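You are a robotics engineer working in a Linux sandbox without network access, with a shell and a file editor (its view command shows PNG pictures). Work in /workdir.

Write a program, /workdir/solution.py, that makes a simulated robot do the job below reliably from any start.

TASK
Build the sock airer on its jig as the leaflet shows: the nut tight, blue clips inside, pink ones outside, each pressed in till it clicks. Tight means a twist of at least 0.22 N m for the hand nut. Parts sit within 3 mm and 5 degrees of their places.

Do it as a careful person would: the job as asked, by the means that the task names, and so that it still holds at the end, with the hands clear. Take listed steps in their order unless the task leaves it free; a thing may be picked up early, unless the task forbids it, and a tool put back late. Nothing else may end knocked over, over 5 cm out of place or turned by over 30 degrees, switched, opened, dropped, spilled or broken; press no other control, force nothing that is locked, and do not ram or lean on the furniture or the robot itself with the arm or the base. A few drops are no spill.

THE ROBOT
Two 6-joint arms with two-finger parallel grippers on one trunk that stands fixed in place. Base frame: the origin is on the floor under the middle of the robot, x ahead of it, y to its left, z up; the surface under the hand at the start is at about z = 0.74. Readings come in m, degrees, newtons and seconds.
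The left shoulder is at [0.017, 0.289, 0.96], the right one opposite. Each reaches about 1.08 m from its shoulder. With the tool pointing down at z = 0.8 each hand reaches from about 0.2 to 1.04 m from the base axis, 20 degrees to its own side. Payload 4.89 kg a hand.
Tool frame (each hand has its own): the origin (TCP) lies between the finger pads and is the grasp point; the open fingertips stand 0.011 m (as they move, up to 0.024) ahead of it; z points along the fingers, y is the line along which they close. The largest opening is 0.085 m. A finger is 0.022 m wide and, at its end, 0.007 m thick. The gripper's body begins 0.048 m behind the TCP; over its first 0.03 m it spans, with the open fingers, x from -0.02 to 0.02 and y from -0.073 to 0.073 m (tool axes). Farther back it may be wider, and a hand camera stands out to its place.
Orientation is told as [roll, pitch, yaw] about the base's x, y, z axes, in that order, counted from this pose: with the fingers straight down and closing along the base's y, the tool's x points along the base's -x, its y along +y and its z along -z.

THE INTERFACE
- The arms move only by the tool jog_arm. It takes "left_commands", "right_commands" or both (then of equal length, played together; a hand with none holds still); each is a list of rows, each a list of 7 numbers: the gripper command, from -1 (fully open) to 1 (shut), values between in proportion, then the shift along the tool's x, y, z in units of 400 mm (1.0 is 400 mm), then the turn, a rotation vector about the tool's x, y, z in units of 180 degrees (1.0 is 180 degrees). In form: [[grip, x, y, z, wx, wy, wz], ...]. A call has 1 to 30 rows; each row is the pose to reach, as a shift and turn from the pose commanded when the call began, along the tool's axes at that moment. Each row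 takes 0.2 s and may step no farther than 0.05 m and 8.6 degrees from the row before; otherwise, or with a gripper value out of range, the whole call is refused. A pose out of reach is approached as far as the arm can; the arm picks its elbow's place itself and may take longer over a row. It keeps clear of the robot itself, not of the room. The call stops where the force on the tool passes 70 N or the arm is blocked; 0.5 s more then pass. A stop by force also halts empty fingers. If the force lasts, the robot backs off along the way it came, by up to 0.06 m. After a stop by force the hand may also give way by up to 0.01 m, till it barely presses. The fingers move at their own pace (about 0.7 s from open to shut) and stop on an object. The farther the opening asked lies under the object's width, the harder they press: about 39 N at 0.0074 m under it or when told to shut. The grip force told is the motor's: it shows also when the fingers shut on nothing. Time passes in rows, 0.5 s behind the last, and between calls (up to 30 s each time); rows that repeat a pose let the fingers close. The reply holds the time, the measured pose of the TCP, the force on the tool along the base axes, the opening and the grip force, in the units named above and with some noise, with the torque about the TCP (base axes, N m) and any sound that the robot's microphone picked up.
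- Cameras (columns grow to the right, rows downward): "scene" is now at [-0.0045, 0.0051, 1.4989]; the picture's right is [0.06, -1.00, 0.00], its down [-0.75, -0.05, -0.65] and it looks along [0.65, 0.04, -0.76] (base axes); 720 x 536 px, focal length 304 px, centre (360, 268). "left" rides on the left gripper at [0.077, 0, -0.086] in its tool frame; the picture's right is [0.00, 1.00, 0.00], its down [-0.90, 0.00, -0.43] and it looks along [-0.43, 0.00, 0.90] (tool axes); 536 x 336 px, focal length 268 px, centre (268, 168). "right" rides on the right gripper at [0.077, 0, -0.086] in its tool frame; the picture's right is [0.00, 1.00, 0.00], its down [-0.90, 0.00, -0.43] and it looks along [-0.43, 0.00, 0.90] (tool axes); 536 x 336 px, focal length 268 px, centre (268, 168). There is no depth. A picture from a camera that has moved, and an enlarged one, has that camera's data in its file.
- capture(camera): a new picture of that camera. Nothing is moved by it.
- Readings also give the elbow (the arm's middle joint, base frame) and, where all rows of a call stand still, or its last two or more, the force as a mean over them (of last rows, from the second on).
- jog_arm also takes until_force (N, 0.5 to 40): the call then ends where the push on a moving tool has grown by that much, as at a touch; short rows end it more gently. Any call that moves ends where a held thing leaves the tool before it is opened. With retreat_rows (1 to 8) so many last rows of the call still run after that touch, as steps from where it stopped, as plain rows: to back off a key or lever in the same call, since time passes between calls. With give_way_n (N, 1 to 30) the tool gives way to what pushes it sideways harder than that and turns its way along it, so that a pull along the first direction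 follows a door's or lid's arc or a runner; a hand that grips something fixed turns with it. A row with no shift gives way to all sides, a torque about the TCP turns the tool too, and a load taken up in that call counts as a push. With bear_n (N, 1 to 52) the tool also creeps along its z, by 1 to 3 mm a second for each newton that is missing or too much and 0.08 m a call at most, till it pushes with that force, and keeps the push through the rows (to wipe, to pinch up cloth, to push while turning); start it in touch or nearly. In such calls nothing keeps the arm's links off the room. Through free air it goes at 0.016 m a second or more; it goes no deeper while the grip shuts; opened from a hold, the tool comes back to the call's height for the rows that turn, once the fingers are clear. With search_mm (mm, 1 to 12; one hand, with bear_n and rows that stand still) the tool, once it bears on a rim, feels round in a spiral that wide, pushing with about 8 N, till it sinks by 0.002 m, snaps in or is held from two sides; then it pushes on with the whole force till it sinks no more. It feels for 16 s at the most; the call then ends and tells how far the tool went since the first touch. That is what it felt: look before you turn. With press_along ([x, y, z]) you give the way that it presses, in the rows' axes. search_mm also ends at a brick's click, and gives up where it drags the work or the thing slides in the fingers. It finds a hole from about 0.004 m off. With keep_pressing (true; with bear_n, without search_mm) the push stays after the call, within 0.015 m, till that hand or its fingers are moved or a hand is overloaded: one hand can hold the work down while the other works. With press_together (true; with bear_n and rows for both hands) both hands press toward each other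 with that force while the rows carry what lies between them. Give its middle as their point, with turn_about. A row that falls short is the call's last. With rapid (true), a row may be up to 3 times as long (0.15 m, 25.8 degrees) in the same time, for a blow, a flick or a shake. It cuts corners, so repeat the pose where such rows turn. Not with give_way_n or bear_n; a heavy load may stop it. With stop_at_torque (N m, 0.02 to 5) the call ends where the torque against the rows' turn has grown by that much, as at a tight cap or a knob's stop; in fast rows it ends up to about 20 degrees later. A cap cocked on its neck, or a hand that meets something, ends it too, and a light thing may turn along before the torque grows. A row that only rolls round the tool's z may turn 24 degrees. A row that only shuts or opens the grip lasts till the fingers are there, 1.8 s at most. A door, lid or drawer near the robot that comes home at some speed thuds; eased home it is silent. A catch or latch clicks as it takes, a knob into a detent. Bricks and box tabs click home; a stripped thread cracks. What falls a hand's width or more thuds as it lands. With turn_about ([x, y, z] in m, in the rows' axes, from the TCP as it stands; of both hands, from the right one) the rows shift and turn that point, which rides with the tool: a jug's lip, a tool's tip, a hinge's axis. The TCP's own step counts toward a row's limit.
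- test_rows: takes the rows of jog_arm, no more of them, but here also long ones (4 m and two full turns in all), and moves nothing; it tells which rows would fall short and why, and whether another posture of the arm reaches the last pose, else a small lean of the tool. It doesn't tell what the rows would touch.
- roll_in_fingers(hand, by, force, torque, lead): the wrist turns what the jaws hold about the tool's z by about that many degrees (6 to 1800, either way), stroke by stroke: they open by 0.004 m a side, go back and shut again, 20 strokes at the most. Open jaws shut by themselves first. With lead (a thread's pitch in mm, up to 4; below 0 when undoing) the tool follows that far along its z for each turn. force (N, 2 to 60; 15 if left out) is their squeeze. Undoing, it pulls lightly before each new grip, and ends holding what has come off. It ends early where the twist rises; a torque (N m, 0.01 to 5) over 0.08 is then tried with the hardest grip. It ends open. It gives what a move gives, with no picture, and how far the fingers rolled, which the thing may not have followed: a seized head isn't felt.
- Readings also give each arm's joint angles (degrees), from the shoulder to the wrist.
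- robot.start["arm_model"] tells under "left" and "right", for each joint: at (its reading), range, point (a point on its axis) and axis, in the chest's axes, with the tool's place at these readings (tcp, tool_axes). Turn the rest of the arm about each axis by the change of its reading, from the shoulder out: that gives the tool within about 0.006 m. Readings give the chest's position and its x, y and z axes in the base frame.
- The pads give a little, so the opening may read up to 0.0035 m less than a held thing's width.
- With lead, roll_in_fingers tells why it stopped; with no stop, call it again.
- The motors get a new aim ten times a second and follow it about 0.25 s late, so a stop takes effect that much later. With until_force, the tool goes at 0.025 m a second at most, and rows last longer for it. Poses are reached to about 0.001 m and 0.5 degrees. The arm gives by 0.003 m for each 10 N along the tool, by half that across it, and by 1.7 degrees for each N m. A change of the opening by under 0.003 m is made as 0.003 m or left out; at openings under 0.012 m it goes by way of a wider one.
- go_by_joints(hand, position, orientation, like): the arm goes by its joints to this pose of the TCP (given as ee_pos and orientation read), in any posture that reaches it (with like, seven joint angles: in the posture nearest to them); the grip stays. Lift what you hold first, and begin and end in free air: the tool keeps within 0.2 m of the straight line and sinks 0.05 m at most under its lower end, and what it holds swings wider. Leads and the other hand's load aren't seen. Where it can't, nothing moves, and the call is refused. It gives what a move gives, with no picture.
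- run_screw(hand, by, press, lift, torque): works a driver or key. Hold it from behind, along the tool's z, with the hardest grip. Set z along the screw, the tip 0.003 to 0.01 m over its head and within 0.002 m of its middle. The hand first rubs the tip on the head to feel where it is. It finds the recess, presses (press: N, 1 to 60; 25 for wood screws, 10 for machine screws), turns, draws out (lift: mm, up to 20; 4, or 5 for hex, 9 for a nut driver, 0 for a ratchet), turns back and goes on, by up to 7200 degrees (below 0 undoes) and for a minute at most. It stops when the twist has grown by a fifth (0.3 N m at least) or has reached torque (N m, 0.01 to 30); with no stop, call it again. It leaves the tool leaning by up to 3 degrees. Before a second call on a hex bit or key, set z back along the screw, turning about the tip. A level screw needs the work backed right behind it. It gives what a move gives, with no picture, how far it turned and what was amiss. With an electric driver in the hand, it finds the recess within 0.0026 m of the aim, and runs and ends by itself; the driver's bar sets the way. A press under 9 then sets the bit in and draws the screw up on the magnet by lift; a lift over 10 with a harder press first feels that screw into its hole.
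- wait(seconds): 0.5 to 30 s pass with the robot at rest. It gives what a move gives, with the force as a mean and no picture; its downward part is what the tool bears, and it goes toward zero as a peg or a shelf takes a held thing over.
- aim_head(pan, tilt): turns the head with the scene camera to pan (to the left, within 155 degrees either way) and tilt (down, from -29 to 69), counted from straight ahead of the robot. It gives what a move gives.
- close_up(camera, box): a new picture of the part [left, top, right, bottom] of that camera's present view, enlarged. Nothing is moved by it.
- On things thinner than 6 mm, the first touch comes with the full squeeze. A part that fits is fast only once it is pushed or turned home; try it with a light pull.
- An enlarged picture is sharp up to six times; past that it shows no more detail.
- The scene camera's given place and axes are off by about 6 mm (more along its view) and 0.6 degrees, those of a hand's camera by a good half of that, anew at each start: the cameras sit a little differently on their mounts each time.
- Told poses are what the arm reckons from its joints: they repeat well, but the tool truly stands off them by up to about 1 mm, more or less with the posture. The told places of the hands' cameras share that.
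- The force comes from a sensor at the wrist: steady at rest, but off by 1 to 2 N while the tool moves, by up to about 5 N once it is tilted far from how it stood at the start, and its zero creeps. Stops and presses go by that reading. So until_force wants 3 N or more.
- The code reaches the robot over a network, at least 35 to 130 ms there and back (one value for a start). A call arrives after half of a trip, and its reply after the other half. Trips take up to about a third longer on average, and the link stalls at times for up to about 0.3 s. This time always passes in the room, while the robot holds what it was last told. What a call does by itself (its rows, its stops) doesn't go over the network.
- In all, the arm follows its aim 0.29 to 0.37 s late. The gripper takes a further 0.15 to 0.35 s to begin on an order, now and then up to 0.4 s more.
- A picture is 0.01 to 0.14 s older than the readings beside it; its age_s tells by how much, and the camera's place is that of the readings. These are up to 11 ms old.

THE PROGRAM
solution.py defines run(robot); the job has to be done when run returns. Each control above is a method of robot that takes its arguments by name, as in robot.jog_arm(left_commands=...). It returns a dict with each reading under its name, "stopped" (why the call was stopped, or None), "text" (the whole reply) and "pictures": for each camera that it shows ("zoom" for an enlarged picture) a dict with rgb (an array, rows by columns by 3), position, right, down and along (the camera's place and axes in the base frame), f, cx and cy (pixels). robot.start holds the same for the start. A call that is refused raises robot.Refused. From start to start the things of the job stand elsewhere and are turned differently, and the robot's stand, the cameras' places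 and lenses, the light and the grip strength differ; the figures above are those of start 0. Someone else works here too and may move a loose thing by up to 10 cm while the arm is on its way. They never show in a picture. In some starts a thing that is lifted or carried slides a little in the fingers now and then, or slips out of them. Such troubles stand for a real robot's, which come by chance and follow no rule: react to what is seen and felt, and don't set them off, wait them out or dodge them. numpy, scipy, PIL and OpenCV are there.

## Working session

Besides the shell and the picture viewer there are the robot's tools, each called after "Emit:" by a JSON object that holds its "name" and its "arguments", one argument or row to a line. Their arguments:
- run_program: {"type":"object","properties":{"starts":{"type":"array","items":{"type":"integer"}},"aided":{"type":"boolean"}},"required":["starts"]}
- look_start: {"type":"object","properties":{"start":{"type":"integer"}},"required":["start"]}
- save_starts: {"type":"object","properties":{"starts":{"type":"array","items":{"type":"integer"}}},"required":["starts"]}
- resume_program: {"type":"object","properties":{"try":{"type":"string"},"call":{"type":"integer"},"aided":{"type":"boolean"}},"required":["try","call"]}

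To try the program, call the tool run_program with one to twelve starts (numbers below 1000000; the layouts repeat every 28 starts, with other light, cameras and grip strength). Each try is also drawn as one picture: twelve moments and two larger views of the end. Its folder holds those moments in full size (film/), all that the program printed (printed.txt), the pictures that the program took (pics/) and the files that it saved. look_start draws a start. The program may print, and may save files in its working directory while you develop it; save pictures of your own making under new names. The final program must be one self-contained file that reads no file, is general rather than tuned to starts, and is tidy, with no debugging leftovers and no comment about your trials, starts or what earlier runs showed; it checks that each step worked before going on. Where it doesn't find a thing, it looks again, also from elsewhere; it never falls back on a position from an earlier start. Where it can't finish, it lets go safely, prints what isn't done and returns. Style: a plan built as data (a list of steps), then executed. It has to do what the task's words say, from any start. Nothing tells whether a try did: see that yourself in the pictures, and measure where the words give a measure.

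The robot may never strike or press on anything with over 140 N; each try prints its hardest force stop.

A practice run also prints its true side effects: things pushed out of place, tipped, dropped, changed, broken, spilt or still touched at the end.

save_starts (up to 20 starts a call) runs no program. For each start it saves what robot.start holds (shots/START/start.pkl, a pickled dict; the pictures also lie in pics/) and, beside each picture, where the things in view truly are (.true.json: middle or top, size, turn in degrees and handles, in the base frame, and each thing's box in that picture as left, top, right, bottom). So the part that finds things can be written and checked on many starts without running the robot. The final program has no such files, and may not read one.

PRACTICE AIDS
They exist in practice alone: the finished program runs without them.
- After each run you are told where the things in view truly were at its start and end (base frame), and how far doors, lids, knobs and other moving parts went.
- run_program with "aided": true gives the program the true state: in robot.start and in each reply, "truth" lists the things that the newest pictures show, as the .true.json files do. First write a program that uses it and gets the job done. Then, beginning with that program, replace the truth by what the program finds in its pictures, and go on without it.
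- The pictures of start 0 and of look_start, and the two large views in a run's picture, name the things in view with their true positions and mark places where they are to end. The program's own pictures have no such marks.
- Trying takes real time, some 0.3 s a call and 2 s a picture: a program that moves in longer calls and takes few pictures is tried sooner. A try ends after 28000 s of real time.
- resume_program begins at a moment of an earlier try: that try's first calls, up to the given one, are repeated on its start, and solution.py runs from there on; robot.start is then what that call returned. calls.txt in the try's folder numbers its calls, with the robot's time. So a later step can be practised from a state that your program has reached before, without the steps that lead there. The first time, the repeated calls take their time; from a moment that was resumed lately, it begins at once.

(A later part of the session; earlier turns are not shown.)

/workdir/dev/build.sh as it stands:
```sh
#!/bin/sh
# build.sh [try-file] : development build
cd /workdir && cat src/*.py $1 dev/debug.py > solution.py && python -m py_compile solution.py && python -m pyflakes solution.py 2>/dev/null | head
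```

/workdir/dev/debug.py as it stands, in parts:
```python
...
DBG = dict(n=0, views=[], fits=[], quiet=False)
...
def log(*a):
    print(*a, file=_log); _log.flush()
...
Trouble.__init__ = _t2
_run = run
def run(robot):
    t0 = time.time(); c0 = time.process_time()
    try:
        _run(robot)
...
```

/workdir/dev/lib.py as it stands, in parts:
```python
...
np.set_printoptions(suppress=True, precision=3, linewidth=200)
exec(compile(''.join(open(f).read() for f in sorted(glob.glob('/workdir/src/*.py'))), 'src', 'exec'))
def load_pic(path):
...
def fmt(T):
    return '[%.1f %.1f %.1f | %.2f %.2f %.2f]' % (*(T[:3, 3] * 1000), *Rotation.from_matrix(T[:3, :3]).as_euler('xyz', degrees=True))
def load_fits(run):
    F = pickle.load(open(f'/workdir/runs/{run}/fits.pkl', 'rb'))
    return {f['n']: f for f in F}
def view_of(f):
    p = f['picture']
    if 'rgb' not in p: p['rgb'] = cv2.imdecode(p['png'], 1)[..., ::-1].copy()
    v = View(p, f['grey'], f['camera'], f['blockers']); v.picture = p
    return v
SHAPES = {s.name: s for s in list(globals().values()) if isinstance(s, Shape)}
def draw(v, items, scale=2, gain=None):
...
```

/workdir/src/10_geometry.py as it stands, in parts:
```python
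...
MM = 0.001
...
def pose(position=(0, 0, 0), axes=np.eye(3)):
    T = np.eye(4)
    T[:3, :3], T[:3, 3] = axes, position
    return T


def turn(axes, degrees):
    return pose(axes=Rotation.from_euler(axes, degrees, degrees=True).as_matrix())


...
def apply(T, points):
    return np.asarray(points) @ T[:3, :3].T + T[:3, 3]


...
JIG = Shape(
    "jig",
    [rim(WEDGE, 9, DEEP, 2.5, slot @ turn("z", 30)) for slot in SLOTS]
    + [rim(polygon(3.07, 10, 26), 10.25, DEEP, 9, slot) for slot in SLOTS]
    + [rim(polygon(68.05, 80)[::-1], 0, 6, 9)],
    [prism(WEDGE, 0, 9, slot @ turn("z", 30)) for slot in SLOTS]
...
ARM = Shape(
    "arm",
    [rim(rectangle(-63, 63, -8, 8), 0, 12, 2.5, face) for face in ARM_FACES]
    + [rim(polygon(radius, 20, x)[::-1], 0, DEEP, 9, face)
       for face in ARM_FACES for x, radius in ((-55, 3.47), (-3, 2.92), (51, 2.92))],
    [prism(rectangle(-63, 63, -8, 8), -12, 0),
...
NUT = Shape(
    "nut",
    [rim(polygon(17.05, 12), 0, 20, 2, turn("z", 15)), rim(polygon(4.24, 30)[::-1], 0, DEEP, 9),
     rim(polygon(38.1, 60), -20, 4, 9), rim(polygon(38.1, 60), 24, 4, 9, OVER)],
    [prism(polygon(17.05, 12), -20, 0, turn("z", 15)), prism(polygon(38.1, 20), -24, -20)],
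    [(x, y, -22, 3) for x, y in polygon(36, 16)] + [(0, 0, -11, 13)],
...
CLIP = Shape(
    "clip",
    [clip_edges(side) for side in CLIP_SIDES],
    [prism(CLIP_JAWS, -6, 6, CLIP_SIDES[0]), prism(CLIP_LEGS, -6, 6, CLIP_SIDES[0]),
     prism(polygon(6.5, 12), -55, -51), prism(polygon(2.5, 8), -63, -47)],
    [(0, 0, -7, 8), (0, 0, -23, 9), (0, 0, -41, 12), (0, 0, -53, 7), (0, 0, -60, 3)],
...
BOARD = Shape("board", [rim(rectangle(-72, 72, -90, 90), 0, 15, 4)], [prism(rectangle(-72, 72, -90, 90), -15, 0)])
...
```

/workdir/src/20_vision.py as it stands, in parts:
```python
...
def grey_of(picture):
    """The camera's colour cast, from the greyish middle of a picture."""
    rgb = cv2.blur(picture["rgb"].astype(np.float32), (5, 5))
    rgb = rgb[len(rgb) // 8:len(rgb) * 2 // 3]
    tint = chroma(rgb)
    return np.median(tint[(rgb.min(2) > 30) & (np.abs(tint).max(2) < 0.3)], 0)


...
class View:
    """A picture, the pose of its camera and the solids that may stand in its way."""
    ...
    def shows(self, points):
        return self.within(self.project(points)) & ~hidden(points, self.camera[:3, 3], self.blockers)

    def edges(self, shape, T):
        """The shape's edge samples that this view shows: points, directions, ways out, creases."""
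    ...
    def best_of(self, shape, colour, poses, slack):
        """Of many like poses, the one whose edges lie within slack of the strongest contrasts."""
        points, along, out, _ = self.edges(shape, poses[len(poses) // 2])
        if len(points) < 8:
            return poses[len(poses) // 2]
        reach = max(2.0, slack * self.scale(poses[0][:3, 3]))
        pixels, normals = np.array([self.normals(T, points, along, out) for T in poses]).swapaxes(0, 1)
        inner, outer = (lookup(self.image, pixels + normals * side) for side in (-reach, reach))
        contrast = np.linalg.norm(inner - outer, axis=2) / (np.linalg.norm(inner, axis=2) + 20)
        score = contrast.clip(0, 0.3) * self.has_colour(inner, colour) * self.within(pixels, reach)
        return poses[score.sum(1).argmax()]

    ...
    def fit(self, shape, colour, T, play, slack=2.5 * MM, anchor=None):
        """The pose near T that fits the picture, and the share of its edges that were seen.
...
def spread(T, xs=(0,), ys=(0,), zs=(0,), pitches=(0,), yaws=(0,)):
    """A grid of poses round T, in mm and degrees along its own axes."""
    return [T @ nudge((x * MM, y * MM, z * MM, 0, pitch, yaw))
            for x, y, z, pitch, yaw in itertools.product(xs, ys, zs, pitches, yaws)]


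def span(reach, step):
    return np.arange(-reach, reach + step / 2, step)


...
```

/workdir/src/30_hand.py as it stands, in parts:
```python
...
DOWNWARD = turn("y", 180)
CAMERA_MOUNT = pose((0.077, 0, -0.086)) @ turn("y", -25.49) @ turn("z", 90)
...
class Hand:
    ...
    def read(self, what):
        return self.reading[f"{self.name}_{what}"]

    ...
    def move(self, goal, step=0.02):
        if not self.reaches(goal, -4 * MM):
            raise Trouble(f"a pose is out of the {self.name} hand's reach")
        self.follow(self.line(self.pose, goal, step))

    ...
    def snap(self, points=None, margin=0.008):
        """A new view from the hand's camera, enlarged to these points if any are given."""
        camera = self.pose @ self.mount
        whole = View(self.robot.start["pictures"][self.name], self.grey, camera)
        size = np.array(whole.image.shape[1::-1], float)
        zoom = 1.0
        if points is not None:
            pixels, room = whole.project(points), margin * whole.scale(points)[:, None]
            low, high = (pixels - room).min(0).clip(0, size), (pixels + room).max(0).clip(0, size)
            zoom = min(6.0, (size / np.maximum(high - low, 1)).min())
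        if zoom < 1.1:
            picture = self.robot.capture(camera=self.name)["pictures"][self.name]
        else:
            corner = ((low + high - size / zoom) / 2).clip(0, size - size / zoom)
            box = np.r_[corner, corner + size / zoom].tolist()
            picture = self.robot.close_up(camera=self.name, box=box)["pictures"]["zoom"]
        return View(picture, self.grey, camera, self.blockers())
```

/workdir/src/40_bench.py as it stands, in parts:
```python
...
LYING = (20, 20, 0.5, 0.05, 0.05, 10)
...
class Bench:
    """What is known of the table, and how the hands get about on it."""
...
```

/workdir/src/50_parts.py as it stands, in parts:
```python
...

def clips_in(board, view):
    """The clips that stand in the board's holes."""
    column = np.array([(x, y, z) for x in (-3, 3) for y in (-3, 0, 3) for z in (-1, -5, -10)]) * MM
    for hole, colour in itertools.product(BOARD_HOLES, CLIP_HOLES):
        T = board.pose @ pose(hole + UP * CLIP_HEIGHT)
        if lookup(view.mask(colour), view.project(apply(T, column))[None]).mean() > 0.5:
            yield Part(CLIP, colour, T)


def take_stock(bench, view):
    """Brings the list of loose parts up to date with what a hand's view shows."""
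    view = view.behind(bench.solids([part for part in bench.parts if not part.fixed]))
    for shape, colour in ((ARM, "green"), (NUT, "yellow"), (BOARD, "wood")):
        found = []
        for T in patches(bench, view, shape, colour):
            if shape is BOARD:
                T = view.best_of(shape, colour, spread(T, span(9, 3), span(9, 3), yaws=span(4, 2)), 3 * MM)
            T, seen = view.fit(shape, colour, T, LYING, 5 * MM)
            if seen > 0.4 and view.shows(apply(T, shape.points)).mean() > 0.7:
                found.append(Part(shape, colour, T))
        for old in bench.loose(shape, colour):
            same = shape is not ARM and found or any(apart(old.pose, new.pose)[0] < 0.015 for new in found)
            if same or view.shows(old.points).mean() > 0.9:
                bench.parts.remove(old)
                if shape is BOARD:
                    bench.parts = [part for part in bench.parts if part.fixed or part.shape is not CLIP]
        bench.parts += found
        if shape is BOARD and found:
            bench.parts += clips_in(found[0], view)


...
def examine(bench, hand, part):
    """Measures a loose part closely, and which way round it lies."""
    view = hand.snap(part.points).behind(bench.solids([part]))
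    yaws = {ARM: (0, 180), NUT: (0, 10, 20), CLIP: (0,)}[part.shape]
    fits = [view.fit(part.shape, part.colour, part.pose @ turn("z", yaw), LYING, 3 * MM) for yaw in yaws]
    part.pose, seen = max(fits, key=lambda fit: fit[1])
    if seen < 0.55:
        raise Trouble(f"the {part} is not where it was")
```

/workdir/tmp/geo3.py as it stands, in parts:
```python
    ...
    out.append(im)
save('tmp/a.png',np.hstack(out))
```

```bash
cd /workdir && grep -n 'MOUNT' runs/011_start19/log.txt; awk '/MOUNT/{n++} n>=3' runs/011_start19/log.txt | grep -v PART | cut -c1-230
```

```text
18:MOUNT jig [624.9 -0.9 817.9 | 0.00 0.00 -29.83] err [0.9 -2.5 -3.5 | -0.17 0.15 0.02] 7
23:MOUNT jig [625.0 -0.9 817.6 | 0.00 0.00 -29.86] err [0.9 -2.8 -3.2 | -0.22 0.13 0.04] 7
39:MOUNT jig [624.9 -0.0 817.5 | 0.00 0.00 -29.87] err [-3.0 -1.4 -7.2 | 0.30 -0.01 0.02] 7
44:MOUNT jig [624.8 -0.1 818.0 | 0.00 0.00 -29.90] err [-2.9 -1.0 -7.7 | 0.34 -0.04 0.04] 7
MOUNT jig [624.9 -0.0 817.5 | 0.00 0.00 -29.87] err [-3.0 -1.4 -7.2 | 0.30 -0.01 0.02] 7
    t77.6 r 2  [0.636, -0.0052, 0.9254] [3.6, -24.8, 87.8] F [0.1, -0.5, -0.1] w 0.0202 0.0 
    t79.6 r 7  [0.5405, -0.0632, 0.8507] [0.1, 0.1, 94.7] F [0.4, -0.3, 0.5] w 0.0202 0.0 
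    t82.8 r 23 {'until_force': 4} [0.5406, -0.0631, 0.8425] [0.1, 0.1, 94.7] F [0.3, 0.3, 0.9] w 0.0202 0.0 stopped in row 13 (right hand): touch
    t85.1 r 3  [0.5409, -0.0629, 0.8822] [0.1, 0.1, 94.7] F [0.3, 0.3, -0.4] w 0.0202 0.1 
MOUNT jig [624.8 -0.1 818.0 | 0.00 0.00 -29.90] err [-2.9 -1.0 -7.7 | 0.34 -0.04 0.04] 7
    t89.3 r 17  [0.3609, -0.601, 1.08] [0.0, -0.3, 0.1] F [0.1, 0.0, -0.3] w 0.0202 0.1 
    t93.3 r 13  [0.5189, -0.2163, 0.9215] [0.0, -0.1, 60.1] F [0.4, 0.0, 0.4] w 0.0202 0.1 
    t95.3 r 2  [0.5188, -0.2165, 0.9216] [0.0, -0.2, 60.1] F [0.3, 0.2, 0.3] w 0.085 0.1 
  fit 15 board wood [513.9 -237.6 755.1 | -0.00 0.00 149.61] seen 0.56 of 126 f 268
TAKE_STOCK -> ga0 yn0 bc6 pc6 wb1
    t99.3 r 13  [0.3607, -0.5995, 1.0818] [-0.2, 0.4, -0.1] F [0.1, 0.1, 0.2] w 0.085 0.1 
    t104.3 l 20  [0.8804, 0.1038, 0.9277] [-0.1, -0.1, -64.4] F [-0.2, 0.3, 0.8] w 0.0202 0.1 
    t106.1 l 2  [0.8799, 0.1037, 0.927] [-0.2, 0.0, -64.4] F [0.3, 0.0, 0.4] w 0.085 0.0 
  fit 16 nut yellow [866.1 118.6 763.9 | 0.00 -0.00 69.01] seen 1.00 of 101 f 268
TAKE_STOCK -> ga0 yn1 bc6 pc6 wb1
    t111.1 l 20  [0.3587, 0.5988, 1.0794] [0.2, -0.3, -0.1] F [0.1, -0.2, 0.3] w 0.085 0.0 
    t113.8 l 9  [0.6345, 0.5456, 0.9271] [-0.4, 0.2, -26.6] F [0.2, 0.1, 0.3] w 0.085 0.0 
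  fit 17 arm green [611.1 545.2 752.0 | -0.00 0.00 174.91] seen 0.62 of 122 f 268
  fit 18 arm green [559.8 419.7 751.9 | 0.00 0.00 168.30] seen 0.71 of 222 f 268
  fit 19 arm green [557.9 293.9 752.0 | -0.00 -0.00 20.16] seen 0.74 of 152 f 268
TAKE_STOCK -> ga2 yn1 bc6 pc6 wb1
    t116.9 l 9  [0.7456, 0.2734, 0.9263] [0.4, 0.3, -51.7] F [-0.1, 0.1, 0.8] w 0.085 0.1 
  fit 20 arm green [723.7 282.9 751.9 | -0.00 0.00 161.37] seen 0.62 of 122 f 268
  fit 21 arm green [570.4 169.8 752.0 | -0.00 -0.00 10.81] seen 0.67 of 173 f 268
  fit 22 nut yellow [866.6 118.7 764.0 | -0.00 0.00 81.06] seen 0.95 of 97 f 268
TAKE_STOCK -> ga4 yn1 bc6 pc6 wb1
    t119.4 l 6  [0.5609, 0.2806, 0.9267] [0.1, -0.2, -49.5] F [0.1, -0.2, 0.4] w 0.085 0.0 
  fit 23 arm green [543.7 290.0 751.9 | 0.00 -0.00 20.03] seen 1.00 of 122 f 268
  fit 24 arm green [550.5 166.7 751.9 | -0.00 -0.00 10.80] seen 1.00 of 222 f 268
  fit 25 arm green [406.5 237.0 752.1 | -0.00 0.00 46.29] seen 0.72 of 172 f 268
  fit 26 arm green [610.2 409.8 752.0 | 0.00 -0.00 168.13] seen 0.56 of 100 f 268
  fit 27 arm green [688.9 295.4 752.0 | 0.00 -0.00 161.59] seen 0.48 of 92 f 268
TAKE_STOCK -> ga8 yn1 bc6 pc6 wb1
=== arm 0
    t122.6 l 8  [0.6405, 0.5329, 0.8721] [-0.2, 0.1, -22.5] F [0.0, 0.2, 0.3] w 0.085 0.0 
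  fit 28 arm green [611.3 545.3 751.9 | -0.00 0.00 174.95] seen 0.62 of 122 f 268
  fit 29 arm green [564.2 419.2 751.9 | 0.00 0.00 168.26] seen 0.66 of 222 f 268
TAKE_STOCK -> ga8 yn1 bc6 pc6 wb1
  fit 30 arm green [611.4 545.6 751.7 | 0.00 0.00 174.97] seen 0.57 of 122 f 503
  fit 31 arm green [611.4 545.6 751.7 | 0.00 0.00 -5.03] seen 1.00 of 122 f 503
CHOOSE_GRASP -> left green arm at [611.4 545.6 751.7 | 0.00 0.00 -5.03] tool [603.4 546.3 766.2 | 0.00 0.00 -5.03] hold [-8.0 0.0 14.5 | 0.00 0.00 0.00] rolls -32 -4 spare 0.244 0.132
    t125.2 l 2  [0.6406, 0.5326, 0.8724] [-0.2, 0.1, -22.4] F [-0.1, 0.5, 0.5] w 0.0277 0.0 
    t126.7 l 4  [0.6032, 0.5454, 0.7898] [0.1, -0.2, -4.9] F [-0.4, 0.7, 0.9] w 0.0277 0.1 
  fit 32 arm green [611.5 545.4 751.8 | 0.00 0.00 -5.08] seen 1.00 of 178 f 404
    t127.6 l 1  [0.6033, 0.5465, 0.7906] [-0.4, -0.2, -4.9] F [0.3, 0.3, 0.3] w 0.0277 0.1 
    t129.9 l 8 {'until_force': 5} [0.6034, 0.5466, 0.767] [-0.4, -0.2, -4.9] F [-0.1, 0.0, 1.0] w 0.0277 0.0 
    t131.5 l 2  [0.6034, 0.5466, 0.7669] [-0.4, -0.2, -4.9] F [-0.1, 0.0, 0.9] w 0.0158 36.8 
    t132.7 l 3 {'until_force': 15} [0.6036, 0.5468, 0.7805] [-0.4, -0.2, -4.9] F [0.0, 0.2, -0.3] w 0.0158 36.8 
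PICK -> [-8.2 0.0 15.2 | 0.00 0.00 0.00] key [46.84  0.   27.18]
    t139.5 l 30  [0.6882, -0.0363, 0.8704] [-0.1, -0.2, -29.8] F [0.1, 0.6, 0.5] w 0.0158 36.5 
  fit 33 arm green [695.5 -40.4 855.2 | -0.10 -0.10 -29.97] seen 0.97 of 172 f 268
MEASURE_HOLD -> [-8.3 0.1 15.3 | -0.00 0.10 0.17] key [46.69  0.27 27.16]
  fit 34 jig None [624.5 -0.4 817.3 | 0.01 0.01 -29.79] seen 0.91 of 179 f 268
    t140.4 l 1  [0.687, -0.0376, 0.8586] [0.4, 0.1, -30.3] F [-0.1, 0.5, 0.5] w 0.0158 36.9 
    t141.3 l 1  [0.6869, -0.0364, 0.8583] [0.1, -0.5, -29.9] F [-0.1, 0.0, 0.6] w 0.0158 36.8 
    t142.1 l 1  [0.6881, -0.0365, 0.8587] [-0.3, 0.3, -29.4] F [0.2, 0.2, 0.1] w 0.0158 36.9 
  fit 35 arm green [695.3 -40.5 843.5 | -0.30 0.48 -29.58] seen 0.94 of 172 f 268
MEASURE_HOLD -> [-8.3 0.1 15.2 | -0.00 0.18 0.18] key [46.75  0.26 27.  ]
  fit 36 jig None [624.4 -0.6 817.4 | 0.01 0.02 -29.83] seen 0.93 of 178 f 268
    t143.1 l 1  [0.6869, -0.0359, 0.8585] [0.1, -0.4, -29.4] F [-0.1, 0.3, 0.4] w 0.0158 37.0 
    t143.9 l 1  [0.6867, -0.0372, 0.8587] [0.2, -0.4, -29.9] F [0.4, 0.2, 0.1] w 0.0158 36.7 
LINE_UP -> in seat frame [-0.4 -0.7 14.2 | 0.19 -0.23 -0.25] key err [-0.31 -0.4  13.98]
    t147.8 l 16 {'until_force': 4} [0.687, -0.0374, 0.8452] [0.2, -0.4, -29.9] F [-0.2, 0.6, 1.2] w 0.0158 36.7 stopped in row 16 (left hand): touch
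    t149.2 l 2  [0.687, -0.0375, 0.8453] [0.2, -0.4, -29.9] F [0.3, 0.5, 1.1] w 0.0284 0.1 
    t151.3 l 3  [0.687, -0.0373, 0.8675] [0.2, -0.4, -29.9] F [0.2, 0.2, 0.1] w 0.0284 0.0 
  fit 37 arm green [694.1 -41.2 830.4 | 0.02 0.51 -29.99] seen 0.91 of 178 f 403
RESULT [-0.3 -0.6 1.0 | 0.00 0.49 -0.16]
=== arm 1
    t155.6 l 17  [0.5966, 0.4243, 0.8728] [0.1, -0.2, 11.5] F [-0.2, 0.2, 0.8] w 0.0284 0.1 
    t158.3 l 2  [0.5965, 0.4244, 0.8718] [0.1, -0.2, 11.5] F [-0.1, 0.0, 0.7] w 0.0853 0.1 
  fit 38 arm green [563.7 419.3 752.0 | -0.00 0.00 168.13] seen 0.61 of 122 f 268
  fit 39 arm green [719.6 284.4 751.8 | 0.00 -0.01 161.34] seen 0.79 of 101 f 268
  fit 40 arm green [553.4 293.2 752.0 | -0.00 -0.00 20.11] seen 0.71 of 161 f 268
TAKE_STOCK -> ga5 yn1 bc6 pc6 wb1
  fit 41 arm green [563.7 419.3 751.8 | -0.00 0.00 168.15] seen 0.57 of 122 f 508
  fit 42 arm green [563.8 419.2 751.8 | -0.00 0.00 -11.85] seen 1.00 of 122 f 508
CHOOSE_GRASP -> left green arm at [563.8 419.2 751.8 | -0.00 0.00 -11.85] tool [556.0 420.9 766.3 | -0.00 0.00 -11.85] hold [-8.0 0.0 14.5 | 0.00 0.00 0.00] rolls -28 51 spare 0.181 0.173
    t161.2 l 2  [0.5965, 0.4244, 0.8718] [0.1, -0.2, 11.5] F [0.0, 0.2, 1.2] w 0.0277 0.1 
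    t162.9 l 5  [0.5554, 0.4199, 0.7903] [-0.3, 0.3, -11.9] F [0.5, -0.1, 1.1] w 0.0277 0.1 
  fit 43 arm green [564.0 419.0 751.8 | -0.00 0.01 -11.83] seen 1.00 of 178 f 405
    t163.8 l 1  [0.5563, 0.4213, 0.7904] [-0.3, 0.3, -11.9] F [-0.1, -0.5, 0.9] w 0.0277 0.1 
    t164.7 l 1  [0.5563, 0.4213, 0.7905] [0.2, 0.4, -11.9] F [0.1, 0.0, 0.8] w 0.0277 0.0 
    t165.5 l 1  [0.5565, 0.4202, 0.7904] [0.2, 0.4, -11.9] F [-0.1, 0.5, 0.5] w 0.0277 0.1 
    t167.8 l 8 {'until_force': 5} [0.5566, 0.4193, 0.7663] [0.2, 0.4, -11.8] F [-0.1, 0.0, 0.5] w 0.0277 0.0 
    t169.2 l 2  [0.5566, 0.4193, 0.7663] [0.2, 0.4, -11.8] F [0.2, 0.4, 0.7] w 0.0158 36.9 
    t170.4 l 3 {'until_force': 15} [0.5565, 0.4194, 0.7801] [0.2, 0.4, -11.9] F [-0.1, 0.1, -0.3] w 0.0158 36.2 
PICK -> [-7.4 0.0 14.5 | 0.00 0.00 0.00] key [47.56  0.   26.48]
    t175.9 l 24  [0.6887, 0.0371, 0.8681] [-0.1, 0.0, 30.2] F [0.3, 0.1, 0.5] w 0.0158 36.4 
  fit 44 arm green [695.1 41.0 853.6 | -0.10 -0.45 30.39] seen 0.98 of 172 f 268
MEASURE_HOLD -> [-7.4 0.2 14.5 | -0.00 -0.45 -0.19] key [47.46 -0.02 26.92]
  fit 45 jig None [624.3 -0.8 817.3 | 0.01 0.02 -29.95] seen 0.94 of 142 f 268
    t176.9 l 1  [0.6877, 0.0359, 0.8584] [-0.2, -0.1, 30.2] F [-0.1, 0.2, 0.4] w 0.0158 36.2 
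  fit 46 arm green [694.1 39.7 843.9 | -0.19 -0.57 30.38] seen 0.96 of 172 f 268
MEASURE_HOLD -> [-7.5 0.1 14.5 | -0.01 -0.47 -0.18] key [47.44 -0.02 26.94]
  fit 47 jig None [624.5 -0.9 817.4 | 0.02 0.02 -29.92] seen 0.93 of 146 f 268
    t177.9 l 1  [0.6887, 0.0357, 0.8574] [0.4, 0.8, 29.7] F [-0.2, 0.1, 0.5] w 0.0158 36.8 
LINE_UP -> in seat frame [0.1 -0.3 13.4 | 0.38 0.33 -0.20] key err [ 0.06 -0.06 13.72]
    t181.7 l 16 {'until_force': 4} [0.6891, 0.0359, 0.8446] [0.3, 0.7, 29.7] F [0.3, 0.2, 1.5] w 0.0158 36.7 stopped in row 16 (left hand): touch
    t183.1 l 2  [0.6891, 0.0359, 0.8445] [0.3, 0.7, 29.7] F [0.3, 0.1, 0.8] w 0.0284 0.0 
    t184.4 l 3  [0.6891, 0.0358, 0.8662] [0.3, 0.7, 29.7] F [0.3, 0.4, 0.0] w 0.0284 0.1 
  fit 48 arm green [695.1 39.4 830.2 | -0.00 0.44 29.91] seen 0.92 of 178 f 398
RESULT [0.3 -0.5 0.8 | -0.03 0.44 -0.17]
=== arm 2
    t188.1 l 14  [0.4286, 0.2565, 0.8737] [0.1, 0.0, 42.7] F [-0.1, -0.3, 0.4] w 0.0284 0.1 
    t190.1 l 2  [0.4286, 0.2565, 0.8737] [0.1, 0.0, 42.7] F [-0.2, -0.1, 0.5] w 0.0853 0.1 
  fit 49 arm green [550.1 166.2 752.0 | 0.00 -0.00 10.74] seen 1.00 of 128 f 268
  fit 50 arm green [409.4 239.9 751.8 | -0.00 0.00 46.28] seen 0.81 of 172 f 268
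  fit 51 arm green [543.3 289.6 752.0 | -0.00 -0.00 19.94] seen 1.00 of 105 f 268
TAKE_STOCK -> ga4 yn1 bc6 pc6 wb1
  fit 52 arm green [409.4 240.0 751.6 | -0.00 0.01 46.28] seen 0.72 of 172 f 503
  fit 53 arm green [409.9 240.5 752.1 | 0.00 -0.00 -133.72] seen 0.61 of 172 f 503
CHOOSE_GRASP -> left green arm at [409.4 240.0 751.6 | -0.00 0.01 46.28] tool [403.9 234.2 766.1 | -0.00 0.01 46.28] hold [-8.0 0.0 14.5 | 0.00 0.00 0.00] rolls 55 110 spare 0.072 0.245
    t193.4 l 2  [0.4286, 0.2565, 0.8737] [0.1, 0.0, 42.7] F [0.0, -0.1, 0.3] w 0.0281 0.0 
    t194.8 l 4  [0.4046, 0.2344, 0.7896] [0.0, 0.1, 46.3] F [-0.3, 0.1, 0.6] w 0.0281 0.1 
  fit 54 arm green [409.6 239.9 751.6 | -0.00 0.02 46.35] seen 0.69 of 178 f 402
    t197.2 l 8 {'until_force': 5} [0.404, 0.2344, 0.7662] [0.0, 0.1, 46.3] F [0.1, 0.4, 0.4] w 0.0281 0.0 
    t198.8 l 2  [0.4039, 0.2345, 0.7663] [0.1, 0.1, 46.2] F [0.1, 0.4, 0.3] w 0.0158 37.2 
    t200.0 l 3 {'until_force': 15} [0.4043, 0.2343, 0.7799] [0.0, 0.1, 46.3] F [0.1, 0.7, -0.2] w 0.0158 36.7 
PICK -> [-7.9 0.0 14.6 | 0.00 0.00 0.00] key [47.09  0.   26.58]
    t204.8 l 20  [0.6246, 0.0713, 0.8679] [-0.1, -0.1, 89.9] F [0.0, 0.1, 0.5] w 0.0158 36.5 
  fit 55 arm green [624.5 79.0 853.5 | -0.10 0.05 89.93] seen 0.70 of 172 f 268
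MEASURE_HOLD -> [-7.7 0.2 14.4 | -0.00 0.15 -0.03] key [47.38  0.16 26.28]
  fit 56 jig None [624.7 -0.9 817.3 | 0.01 0.02 -29.92] seen 0.94 of 129 f 268
    t205.7 l 1  [0.6239, 0.0725, 0.8585] [-0.1, -0.1, 90.4] F [0.2, 0.1, 0.3] w 0.0158 37.0 
    t206.6 l 1  [0.6251, 0.0724, 0.857] [-0.1, -0.1, 89.9] F [0.0, -0.2, 0.5] w 0.0158 37.1 
  fit 57 arm green [624.9 80.2 842.9 | -0.09 0.42 89.91] seen 0.73 of 172 f 268
MEASURE_HOLD -> [-7.8 0.2 14.1 | -0.01 0.52 -0.01] key [47.35  0.21 25.65]
  fit 58 jig None [624.7 -1.0 817.4 | 0.01 0.03 -29.98] seen 0.94 of 124 f 268
LINE_UP -> in seat frame [0.2 -0.2 13.5 | -0.11 0.44 -0.11] key err [ 0.15 -0.12 13.87]
    t208.6 l 16 {'until_force': 4} [0.6253, 0.0728, 0.8543] [-0.2, 0.2, 89.9] F [0.0, 0.4, 0.4] w 0.0158 36.7 stopped in row 6 (left hand): touch
TROUBLE the arm stops 11 mm over its seat
REAL 145 s, cpu 15 s
```

```bash
cd /workdir && sed -n '1,3p;44,52p' runs/011_start19/calls.txt | cut -c1-200; cat > dev/try2.py <<'E'
def run(robot):
    b = Bench(robot); h = b.hands[1]
    def raw(d, r, n=1):
        R = h.pose[:3, :3]
        row = [-1, *(R.T @ np.array(d) * MM / 0.4), *(R.T @ np.array(r) / 180)]
        h.reading = robot.jog_arm(right_commands=[row] * n)
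        return np.r_[np.array(h.read('ee_pos')) * 1000, h.read('orientation')]
    h.move(pose((0.6, -0.3, 1.0)) @ turn('z', 37) @ DOWNWARD)
    for name, d, r, n in (('zero', (0, 0, 0), (0, 0, 0), 3), ('x.3', (.3, 0, 0), (0, 0, 0), 12), ('x-.3', (-.3, 0, 0), (0, 0, 0), 8), ('y.7', (0, .7, 0), (0, 0, 0), 6), ('rx.15', (0, 0, 0), (.15, 0, 0), 12), ('rx-.15', (0, 0, 0), (-.15, 0, 0), 8), ('ry.35', (0, 0, 0), (0, .35, 0), 6), ('rz.15', (0, 0, 0), (0, 0, .15), 8)):
        log(name)
        for k in range(n): log(raw(d, r))
E
dev/build.sh dev/try2.py
```

```text
1 1.1 s aim_head
2 4.4 s jog_arm
3 7.4 s jog_arm
44 89.3 s jog_arm
45 89.3 s capture
46 93.3 s jog_arm
47 95.3 s jog_arm
48 95.3 s capture
49 99.3 s jog_arm
50 99.3 s capture
51 104.3 s jog_arm
52 106.1 s jog_arm
```

Emit:
{"name": "resume_program", "arguments": {
  "try": "011_start19",
  "call": 4
}}

```text
start 19: the program crashed; ended at 7 s after 0 calls; force stops 0; side effects: none; picture: runs/012_start19/film.png
truly, at the start (base frame, m): airer arm middle [0.551, 0.167, 0.747], turned 11.0 degrees; airer arm middle [0.407, 0.237, 0.747], turned -134.0 degrees; airer arm middle [0.544, 0.29, 0.747], turned 20.0 degrees; airer arm middle [0.724, 0.283, 0.747], turned -19.0 degrees; airer arm middle [0.564, 0.42, 0.747], turned -12.0 degrees; airer arm middle [0.612, 0.546, 0.747], turned -5.0 degrees; sock clip middle [0.523, -0.323, 0.778], turned -30.0 degrees; sock clip middle [0.479, -0.296, 0.778], turned -30.0 degrees; sock clip middle [0.457, -0.23, 0.778], turned -30.0 degrees; sock clip middle [0.547, -0.283, 0.778], turned -30.0 degrees; sock clip middle [0.504, -0.151, 0.778], turned -30.0 degrees; sock clip middle [0.48, -0.191, 0.778], turned -30.0 degrees; sock clip middle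 [0.549, -0.177, 0.778], turned -30.0 degrees; sock clip middle [0.502, -0.257, 0.778], turned -30.0 degrees; sock clip middle [0.57, -0.243, 0.778], turned -30.0 degrees; sock clip middle [0.525, -0.217, 0.778], turned -30.0 degrees
truly, at the end (base frame, m): airer arm middle [0.551, 0.167, 0.747], turned 11.0 degrees; airer arm middle [0.407, 0.237, 0.747], turned -134.0 degrees; airer arm middle [0.544, 0.29, 0.747], turned 20.0 degrees; airer arm middle [0.724, 0.283, 0.747], turned -19.0 degrees; airer arm middle [0.564, 0.42, 0.747], turned -12.0 degrees; airer arm middle [0.612, 0.546, 0.747], turned -5.0 degrees; sock clip middle [0.523, -0.323, 0.778], turned -30.0 degrees; sock clip middle [0.479, -0.296, 0.778], turned -30.0 degrees; sock clip middle [0.457, -0.23, 0.778], turned -30.0 degrees; sock clip middle [0.547, -0.283, 0.778], turned -30.0 degrees; sock clip middle [0.504, -0.151, 0.778], turned -30.0 degrees; sock clip middle [0.48, -0.191, 0.778], turned -30.0 degrees; sock clip middle [0.549, -0.177, 0.778], turned -30.0 degrees; sock clip middle [0.502, -0.257, 0.778], turned -30.0 degrees; sock clip middle [0.57, -0.243, 0.778], turned -30.0 degrees; sock clip middle [0.525, -0.217, 0.778], turned -30.0 degrees
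Traceback (most recent call last):
  File "solution.py", line 1189, in run
    _run(robot)
    ~~~~^^^^^^^
  File "solution.py", line 1121, in run
    b = Bench(robot); h = b.hands[1]
  File "solution.py", line 681, in __init__
    self.hands = [Hand(robot, "left"), Hand(robot, "right")]
                  ~~~~^^^^^^^^^^^^^^^
  File "solution.py", line 487, in __init__
    self.mount, self.grey = CAMERA_MOUNT, grey_of(robot.start["pictures"][name])
                                                  ~~~~~~~~~~~~~~~~~~~~~~~^^^^^^
KeyError: 'left'
```

```bash
cd /workdir && cat > dev/ed.py <<'E'
def sub(path, old, new, n=1):
    path = '/workdir/' + path
    s = open(path).read(); assert s.count(old) == n, (path, old, s.count(old)); open(path, 'w').write(s.replace(old, new))
def between(path, a, b, new):
    path = '/workdir/' + path
    s = open(path).read(); assert s.count(a) == 1, (a, s.count(a)); i = s.index(a); j = len(s) if b is None else s.index(b, i + 1)
    open(path, 'w').write(s[:i] + new + s[j:])
G, V, H, B, P, K, S = ['src/' + n for n in ('10_geometry.py', '20_vision.py', '30_hand.py', '40_bench.py', '50_parts.py', '60_handling.py', '70_steps.py')]
E
python - <<'E'
exec(open('/workdir/dev/ed.py').read())
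sub(H,'''        self.mount, self.grey = CAMERA_MOUNT, grey_of(robot.start["pictures"][name])
''','''        self.mount, self.grey = CAMERA_MOUNT, grey_of(robot.start["pictures"][name])
        self.field = View(robot.start["pictures"][name], self.grey)
''')
sub(H,'''        camera = self.pose @ self.mount
        whole = View(self.robot.start["pictures"][self.name], self.grey, camera)
''','''        whole = self.field
        whole.camera = camera = self.pose @ self.mount
''')
sub('dev/debug.py','''_run = run
def run(robot):
    t0 = time.time(); c0 = time.process_time()
''','''import io, zlib, base64
_CK = {}
_CLS = dict(Bench=Bench, Hand=Hand, Part=Part, View=View, **{'S' + s.name: s for s in list(globals().values()) if isinstance(s, Shape)})
class _Robot:
    def __init__(self, robot): self._r = robot; self.calls = globals().get('CKPT_CALL', 0)
    def __getattr__(self, name):
        f = getattr(self._r, name)
        if name in ('start', 'Refused'): return f
        def g(**k):
            self.calls += 1
            r = f(**k)
            if name not in ('jog_arm', 'capture', 'close_up', 'wait', 'aim_head'):
                log('    CALL', name, k, ' | '.join(l for l in r['text'].split('\\n') if not l.startswith(('t:', 'left_', 'right_', 'left j', 'right j', 'chest', 'head'))), *[r.get(k.get('hand', 'left') + '_' + w) for w in ('ee_pos', 'orientation', 'ft_force', 'wrist_torque', 'grip_width')])
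            if r.get('truth'): DBG['truth'] = r['truth']
            return r
        return g
def checkpoint(bench, label):
    class P(pickle.Pickler):
        def persistent_id(self, o):
            if isinstance(o, _Robot): return 'robot'
            if isinstance(o, np.ndarray) and o.size > 100000: return ('zeros', o.shape)
            for k, v in _CLS.items():
                if v is o: return k
    f = io.BytesIO(); P(f, protocol=2).dump(bench)
    _CK[bench.robot.calls] = (label, zlib.compress(f.getvalue())); log('CHECKPOINT', bench.robot.calls, label)
    pickle.dump(_CK, open('checkpoints.pkl', 'wb'))
def restore(robot):
    class U(pickle.Unpickler):
        def persistent_load(self, k):
            return robot if k == 'robot' else np.zeros(k[1], np.float32) if isinstance(k, tuple) else _CLS[k]
    bench = U(io.BytesIO(zlib.decompress(base64.b64decode(CKPT)))).load()
    r = robot.wait(seconds=0.5)
    for h in bench.hands: h.reading = r
    return bench
_run = run
def run(robot):
    robot = _Robot(robot)
    t0 = time.time(); c0 = time.process_time()
''')
E
cat > dev/resume.sh <<'E'
#!/bin/sh
# resume.sh run call try-file
cd /workdir && dev/build.sh $3 && python - <<EOF
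import pickle,base64
c=pickle.load(open('runs/$1/checkpoints.pkl','rb'))[$2]
open('solution.py','a').write('\nCKPT_CALL=$2\nCKPT_LABEL=%r\nCKPT=%r\n'%(c[0],base64.b64encode(c[1])))
print(c[0])
EOF
E
chmod +x dev/resume.sh; dev/build.sh dev/try2.py
```

```text
(no output)
```

Emit:
{"name": "run_program", "arguments": {
  "starts": [19],
  "aided": true
}}

```text
start 19: the program ran to its end; ended at 55 s after 64 calls; force stops 0; side effects: none; picture: runs/013_start19/film.png
truly, at the start (base frame, m): airer arm middle [0.551, 0.167, 0.747], turned 11.0 degrees; airer arm middle [0.407, 0.237, 0.747], turned -134.0 degrees; airer arm middle [0.544, 0.29, 0.747], turned 20.0 degrees; airer arm middle [0.724, 0.283, 0.747], turned -19.0 degrees; airer arm middle [0.564, 0.42, 0.747], turned -12.0 degrees; airer arm middle [0.612, 0.546, 0.747], turned -5.0 degrees; sock clip middle [0.523, -0.323, 0.778], turned -30.0 degrees; sock clip middle [0.479, -0.296, 0.778], turned -30.0 degrees; sock clip middle [0.457, -0.23, 0.778], turned -30.0 degrees; sock clip middle [0.547, -0.283, 0.778], turned -30.0 degrees; sock clip middle [0.504, -0.151, 0.778], turned -30.0 degrees; sock clip middle [0.48, -0.191, 0.778], turned -30.0 degrees; sock clip middle [0.549, -0.177, 0.778], turned -30.0 degrees; sock clip middle [0.502, -0.257, 0.778], turned -30.0 degrees; sock clip middle [0.57, -0.243, 0.778], turned -30.0 degrees; sock clip middle [0.525, -0.217, 0.778], turned -30.0 degrees
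truly, at the end (base frame, m): airer arm middle [0.551, 0.167, 0.747], turned 11.0 degrees; airer arm middle [0.407, 0.237, 0.747], turned -134.0 degrees; airer arm middle [0.544, 0.29, 0.747], turned 20.0 degrees; airer arm middle [0.724, 0.283, 0.747], turned -19.0 degrees; airer arm middle [0.564, 0.42, 0.747], turned -12.0 degrees; airer arm middle [0.612, 0.546, 0.747], turned -5.0 degrees; sock clip middle [0.523, -0.323, 0.778], turned -30.0 degrees; sock clip middle [0.479, -0.296, 0.778], turned -30.0 degrees; sock clip middle [0.457, -0.23, 0.778], turned -30.0 degrees; sock clip middle [0.547, -0.283, 0.778], turned -30.0 degrees; sock clip middle [0.504, -0.151, 0.778], turned -30.0 degrees; sock clip middle [0.48, -0.191, 0.778], turned -30.0 degrees; sock clip middle [0.549, -0.177, 0.778], turned -30.0 degrees; sock clip middle [0.502, -0.257, 0.778], turned -30.0 degrees; sock clip middle [0.57, -0.243, 0.778], turned -30.0 degrees; sock clip middle [0.525, -0.217, 0.778], turned -30.0 degrees
```

```bash
cd /workdir && cat runs/013_start19/log.txt | tr -s ' '
```

```text
 t2.1 r 7 [0.5998, -0.3003, 0.9998] [0.2, 0.2, 37.1] F [-0.1, 0.3, 0.7] w 0.0853 0.1 
zero
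[ 599.7 -300.4 999.7 0.1 0.2 37. ]
[ 599.7 -300.4 999.7 0.1 0.2 37. ]
[ 599.7 -300.5 999.6 0.1 0.2 37. ]
x.3
[ 600.8 -300.3 999.9 0.1 0.2 37. ]
[ 600.9 -300.3 999.9 0.1 0.2 37. ]
[ 600.9 -300.3 999.9 0.1 0.2 37. ]
[ 600.9 -300.3 999.9 0.1 0.2 37. ]
[ 601.9 -300.3 999.8 0.1 0.2 37. ]
[ 601.9 -300.3 999.9 0.1 0.2 37. ]
[ 601.9 -300.3 999.9 0.1 0.2 37. ]
[ 601.9 -300.3 999.9 0.1 0.2 37. ]
[ 602.8 -300. 999.7 0.1 0.2 37. ]
[ 602.8 -300.1 999.8 0.1 0.2 37. ]
[ 602.7 -300.1 999.8 0.1 0.2 37. ]
[ 603.9 -301. 999.7 0.1 0.2 37. ]
x-.3
[ 603.9 -301. 999.8 0.1 0.2 37. ]
[ 602.7 -301.2 999.8 0.1 0.2 37. ]
[ 602.7 -300. 999.9 0.1 0.2 37. ]
[ 602.7 -300. 999.9 0.1 0.2 37. ]
[ 601.8 -300. 1000. 0.1 0.2 37. ]
[ 601.7 -300.1 999.9 0.1 0.2 37. ]
[ 601.7 -300. 999.9 0.1 0.2 37. ]
[ 601.7 -300. 999.9 0.1 0.2 37. ]
y.7
[ 601.6 -299.2 1000. 0.1 0.2 37. ]
[ 601.6 -299.1 1000. 0.1 0.2 37. ]
[ 601.6 -298. 999.9 0.1 0.2 37. ]
[ 601.5 -297.2 999.7 0.1 0.2 37. ]
[ 601.5 -297.1 999.7 0.1 0.2 37. ]
[ 601.1 -296.2 999.9 0.1 0.2 37. ]
rx.15
[ 601.1 -296.2 999.9 0.1 0.2 37. ]
[ 601.1 -296.2 999.9 0.1 0.2 37. ]
[ 601.1 -296.3 999.9 0.6 -0.1 37.1]
[ 601.1 -296.3 999.9 0.6 -0.1 37. ]
[ 601.1 -296.3 999.9 0.6 -0.1 37. ]
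[ 601.2 -296.5 1000. 0.7 -0.8 37. ]
[ 601.1 -296.4 1000. 0.7 -0.8 37. ]
[ 601.1 -296.4 1000. 0.7 -0.8 37. ]
[ 601.1 -296.4 999.9 0.7 -0.8 37. ]
[ 601.1 -296.5 999.9 1.2 -1. 37. ]
[ 601.1 -296.5 1000. 1.2 -1. 37. ]
[ 601.1 -296.5 1000. 1.2 -1. 37. ]
rx-.15
[ 601.1 -296.5 1000. 1.2 -1. 37. ]
[ 601.1 -296.5 1000. 1.2 -1. 37. ]
[ 601.1 -296.5 1000. 1.2 -1. 37. ]
[ 601.1 -296.4 1000. 0.7 -0.8 37.1]
[ 601.1 -296.4 1000. 0.7 -0.8 37. ]
[ 601.1 -296.4 1000. 0.7 -0.8 37. ]
[ 601.1 -296.4 1000. 0.7 -0.8 37. ]
[ 601.1 -296.3 1000.1 0.3 -0.5 37.1]
ry.35
[ 601.1 -296.3 999.9 0.6 -0.1 37.1]
[ 601.2 -296.2 1000. 0.8 0.4 37.1]
[ 601.2 -296.2 1000. 0.8 0.4 37.1]
[ 601.5 -296.2 1000. 1.1 0.8 37.1]
[ 601. -296.2 1000.1 1.3 1.2 37.1]
[ 601.3 -296.3 999.9 2. 1.4 37.1]
rz.15
[ 601.2 -296.3 1000.1 2. 1.4 37.1]
[ 601.1 -296.3 1000.1 2. 1.4 37.1]
[ 601.1 -296.2 1000.1 2. 1.4 37.6]
[ 601.2 -296.2 1000.1 2. 1.4 37.6]
[ 601.2 -296.2 1000.1 2. 1.4 37.6]
[ 601.2 -296.2 1000.1 2. 1.4 37.6]
[ 601.2 -296.2 1000.1 2. 1.4 38.1]
[ 601.2 -296.2 1000.1 2. 1.4 38.1]
REAL 26 s, cpu 0 s
```

```bash
cd /workdir && python - <<'E'
exec(open('/workdir/dev/ed.py').read())
sub(V,'''        points, along, out, _ = self.edges(shape, poses[len(poses) // 2])
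''','''        unblocked = copy.copy(self)
        unblocked.blockers = []
        points, along, out, _ = unblocked.edges(shape, poses[len(poses) // 2])
''')
sub(P,'''def clips_in(''','''def locate(view, shape, colour, T):
    """From a rough pose, that of a thing which lies or stands level, and the share of its edges seen."""
    if shape is BOARD:
        T = view.best_of(shape, colour, spread(T, span(12, 3), span(12, 3), yaws=span(6, 2)), 3 * MM)
    T, _ = view.fit(shape, colour, T, LYING, 5 * MM)
    guesses = [T]
    if shape is ARM:
        guesses = [view.best_of(shape, colour, spread(T @ turn("z", yaw), span(45, 1)), 1 * MM) for yaw in (0, 180)]
    if shape is NUT:
        guesses = spread(T, yaws=(0, 10, 20))
    return max((view.fit(shape, colour, guess, LYING) for guess in guesses), key=lambda fit: fit[1])


def clips_in(''')
sub(P,'''            if shape is BOARD:
                T = view.best_of(shape, colour, spread(T, span(9, 3), span(9, 3), yaws=span(4, 2)), 3 * MM)
            T, seen = view.fit(shape, colour, T, LYING, 5 * MM)
            if seen > 0.4 and''','''            T, seen = locate(view, shape, colour, T)
            if seen > 0.55 and''')
sub(P,'''    yaws = {ARM: (0, 180), NUT: (0, 10, 20), CLIP: (0,)}[part.shape]
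    fits = [view.fit(part.shape, part.colour, part.pose @ turn("z", yaw), LYING, 3 * MM) for yaw in yaws]
    part.pose, seen = max(fits, key=lambda fit: fit[1])
''','''    part.pose, seen = locate(view, part.shape, part.colour, part.pose)
''')
exec(open('/workdir/dev/lib.py').read())
F=load_fits('011_start19')
import time
for n in (15,17,18,19,21,25,26,27,39,40,50,52):
    f=F[n]; v=view_of(f); t=time.time(); R,s=locate(v,SHAPES[f['shape']],f['colour'],f['T']); print(n,fmt(R),'%.2f'%s,'%.2f'%v.shows(apply(R,SHAPES[f['shape']].points)).mean(),'%.2fs'%(time.time()-t))
a=draw(view_of(F[15]),[(BOARD,F[15]['R'],(0,255,0))],2)
b=draw(view_of(F[57]),[(ARM,F[57]['R'],(0,0,255))],2); 
c=draw(view_of(F[58]),[(JIG,F[58]['R'],(0,0,255))],2)
cv2.imwrite('tmp/a.png',np.hstack([a[:,200:-200],c[:,200:-200]]))
E
```

```text
15 [513.9 -237.6 755.2 | -0.00 0.00 149.62] 0.57 0.78 0.08s
17 [611.3 545.2 751.9 | 0.00 -0.00 -5.08] 1.00 1.00 0.10s
18 [564.2 418.9 752.0 | 0.00 -0.00 -11.73] 0.82 1.00 0.14s
19 [544.3 288.8 751.9 | -0.01 -0.00 20.19] 1.00 0.63 0.11s
21 [550.7 166.0 751.9 | -0.00 -0.00 10.84] 1.00 0.70 0.14s
25 [406.4 236.9 752.1 | 0.00 -0.00 -133.72] 1.00 1.00 0.11s
26 [563.4 419.6 752.0 | -0.00 -0.00 -11.87] 1.00 0.50 0.10s
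27 [723.6 283.5 752.0 | 0.00 -0.00 -18.76] 1.00 0.54 0.12s
39 [723.9 283.0 751.8 | 0.00 0.00 -18.63] 1.00 0.78 0.11s
40 [543.8 289.6 752.0 | -0.00 -0.00 20.11] 1.00 0.65 0.12s
50 [406.1 236.5 751.8 | 0.00 -0.00 -133.72] 1.00 1.00 0.14s
52 [406.2 236.6 751.7 | 0.00 -0.01 -133.72] 1.00 1.00 0.19s
```

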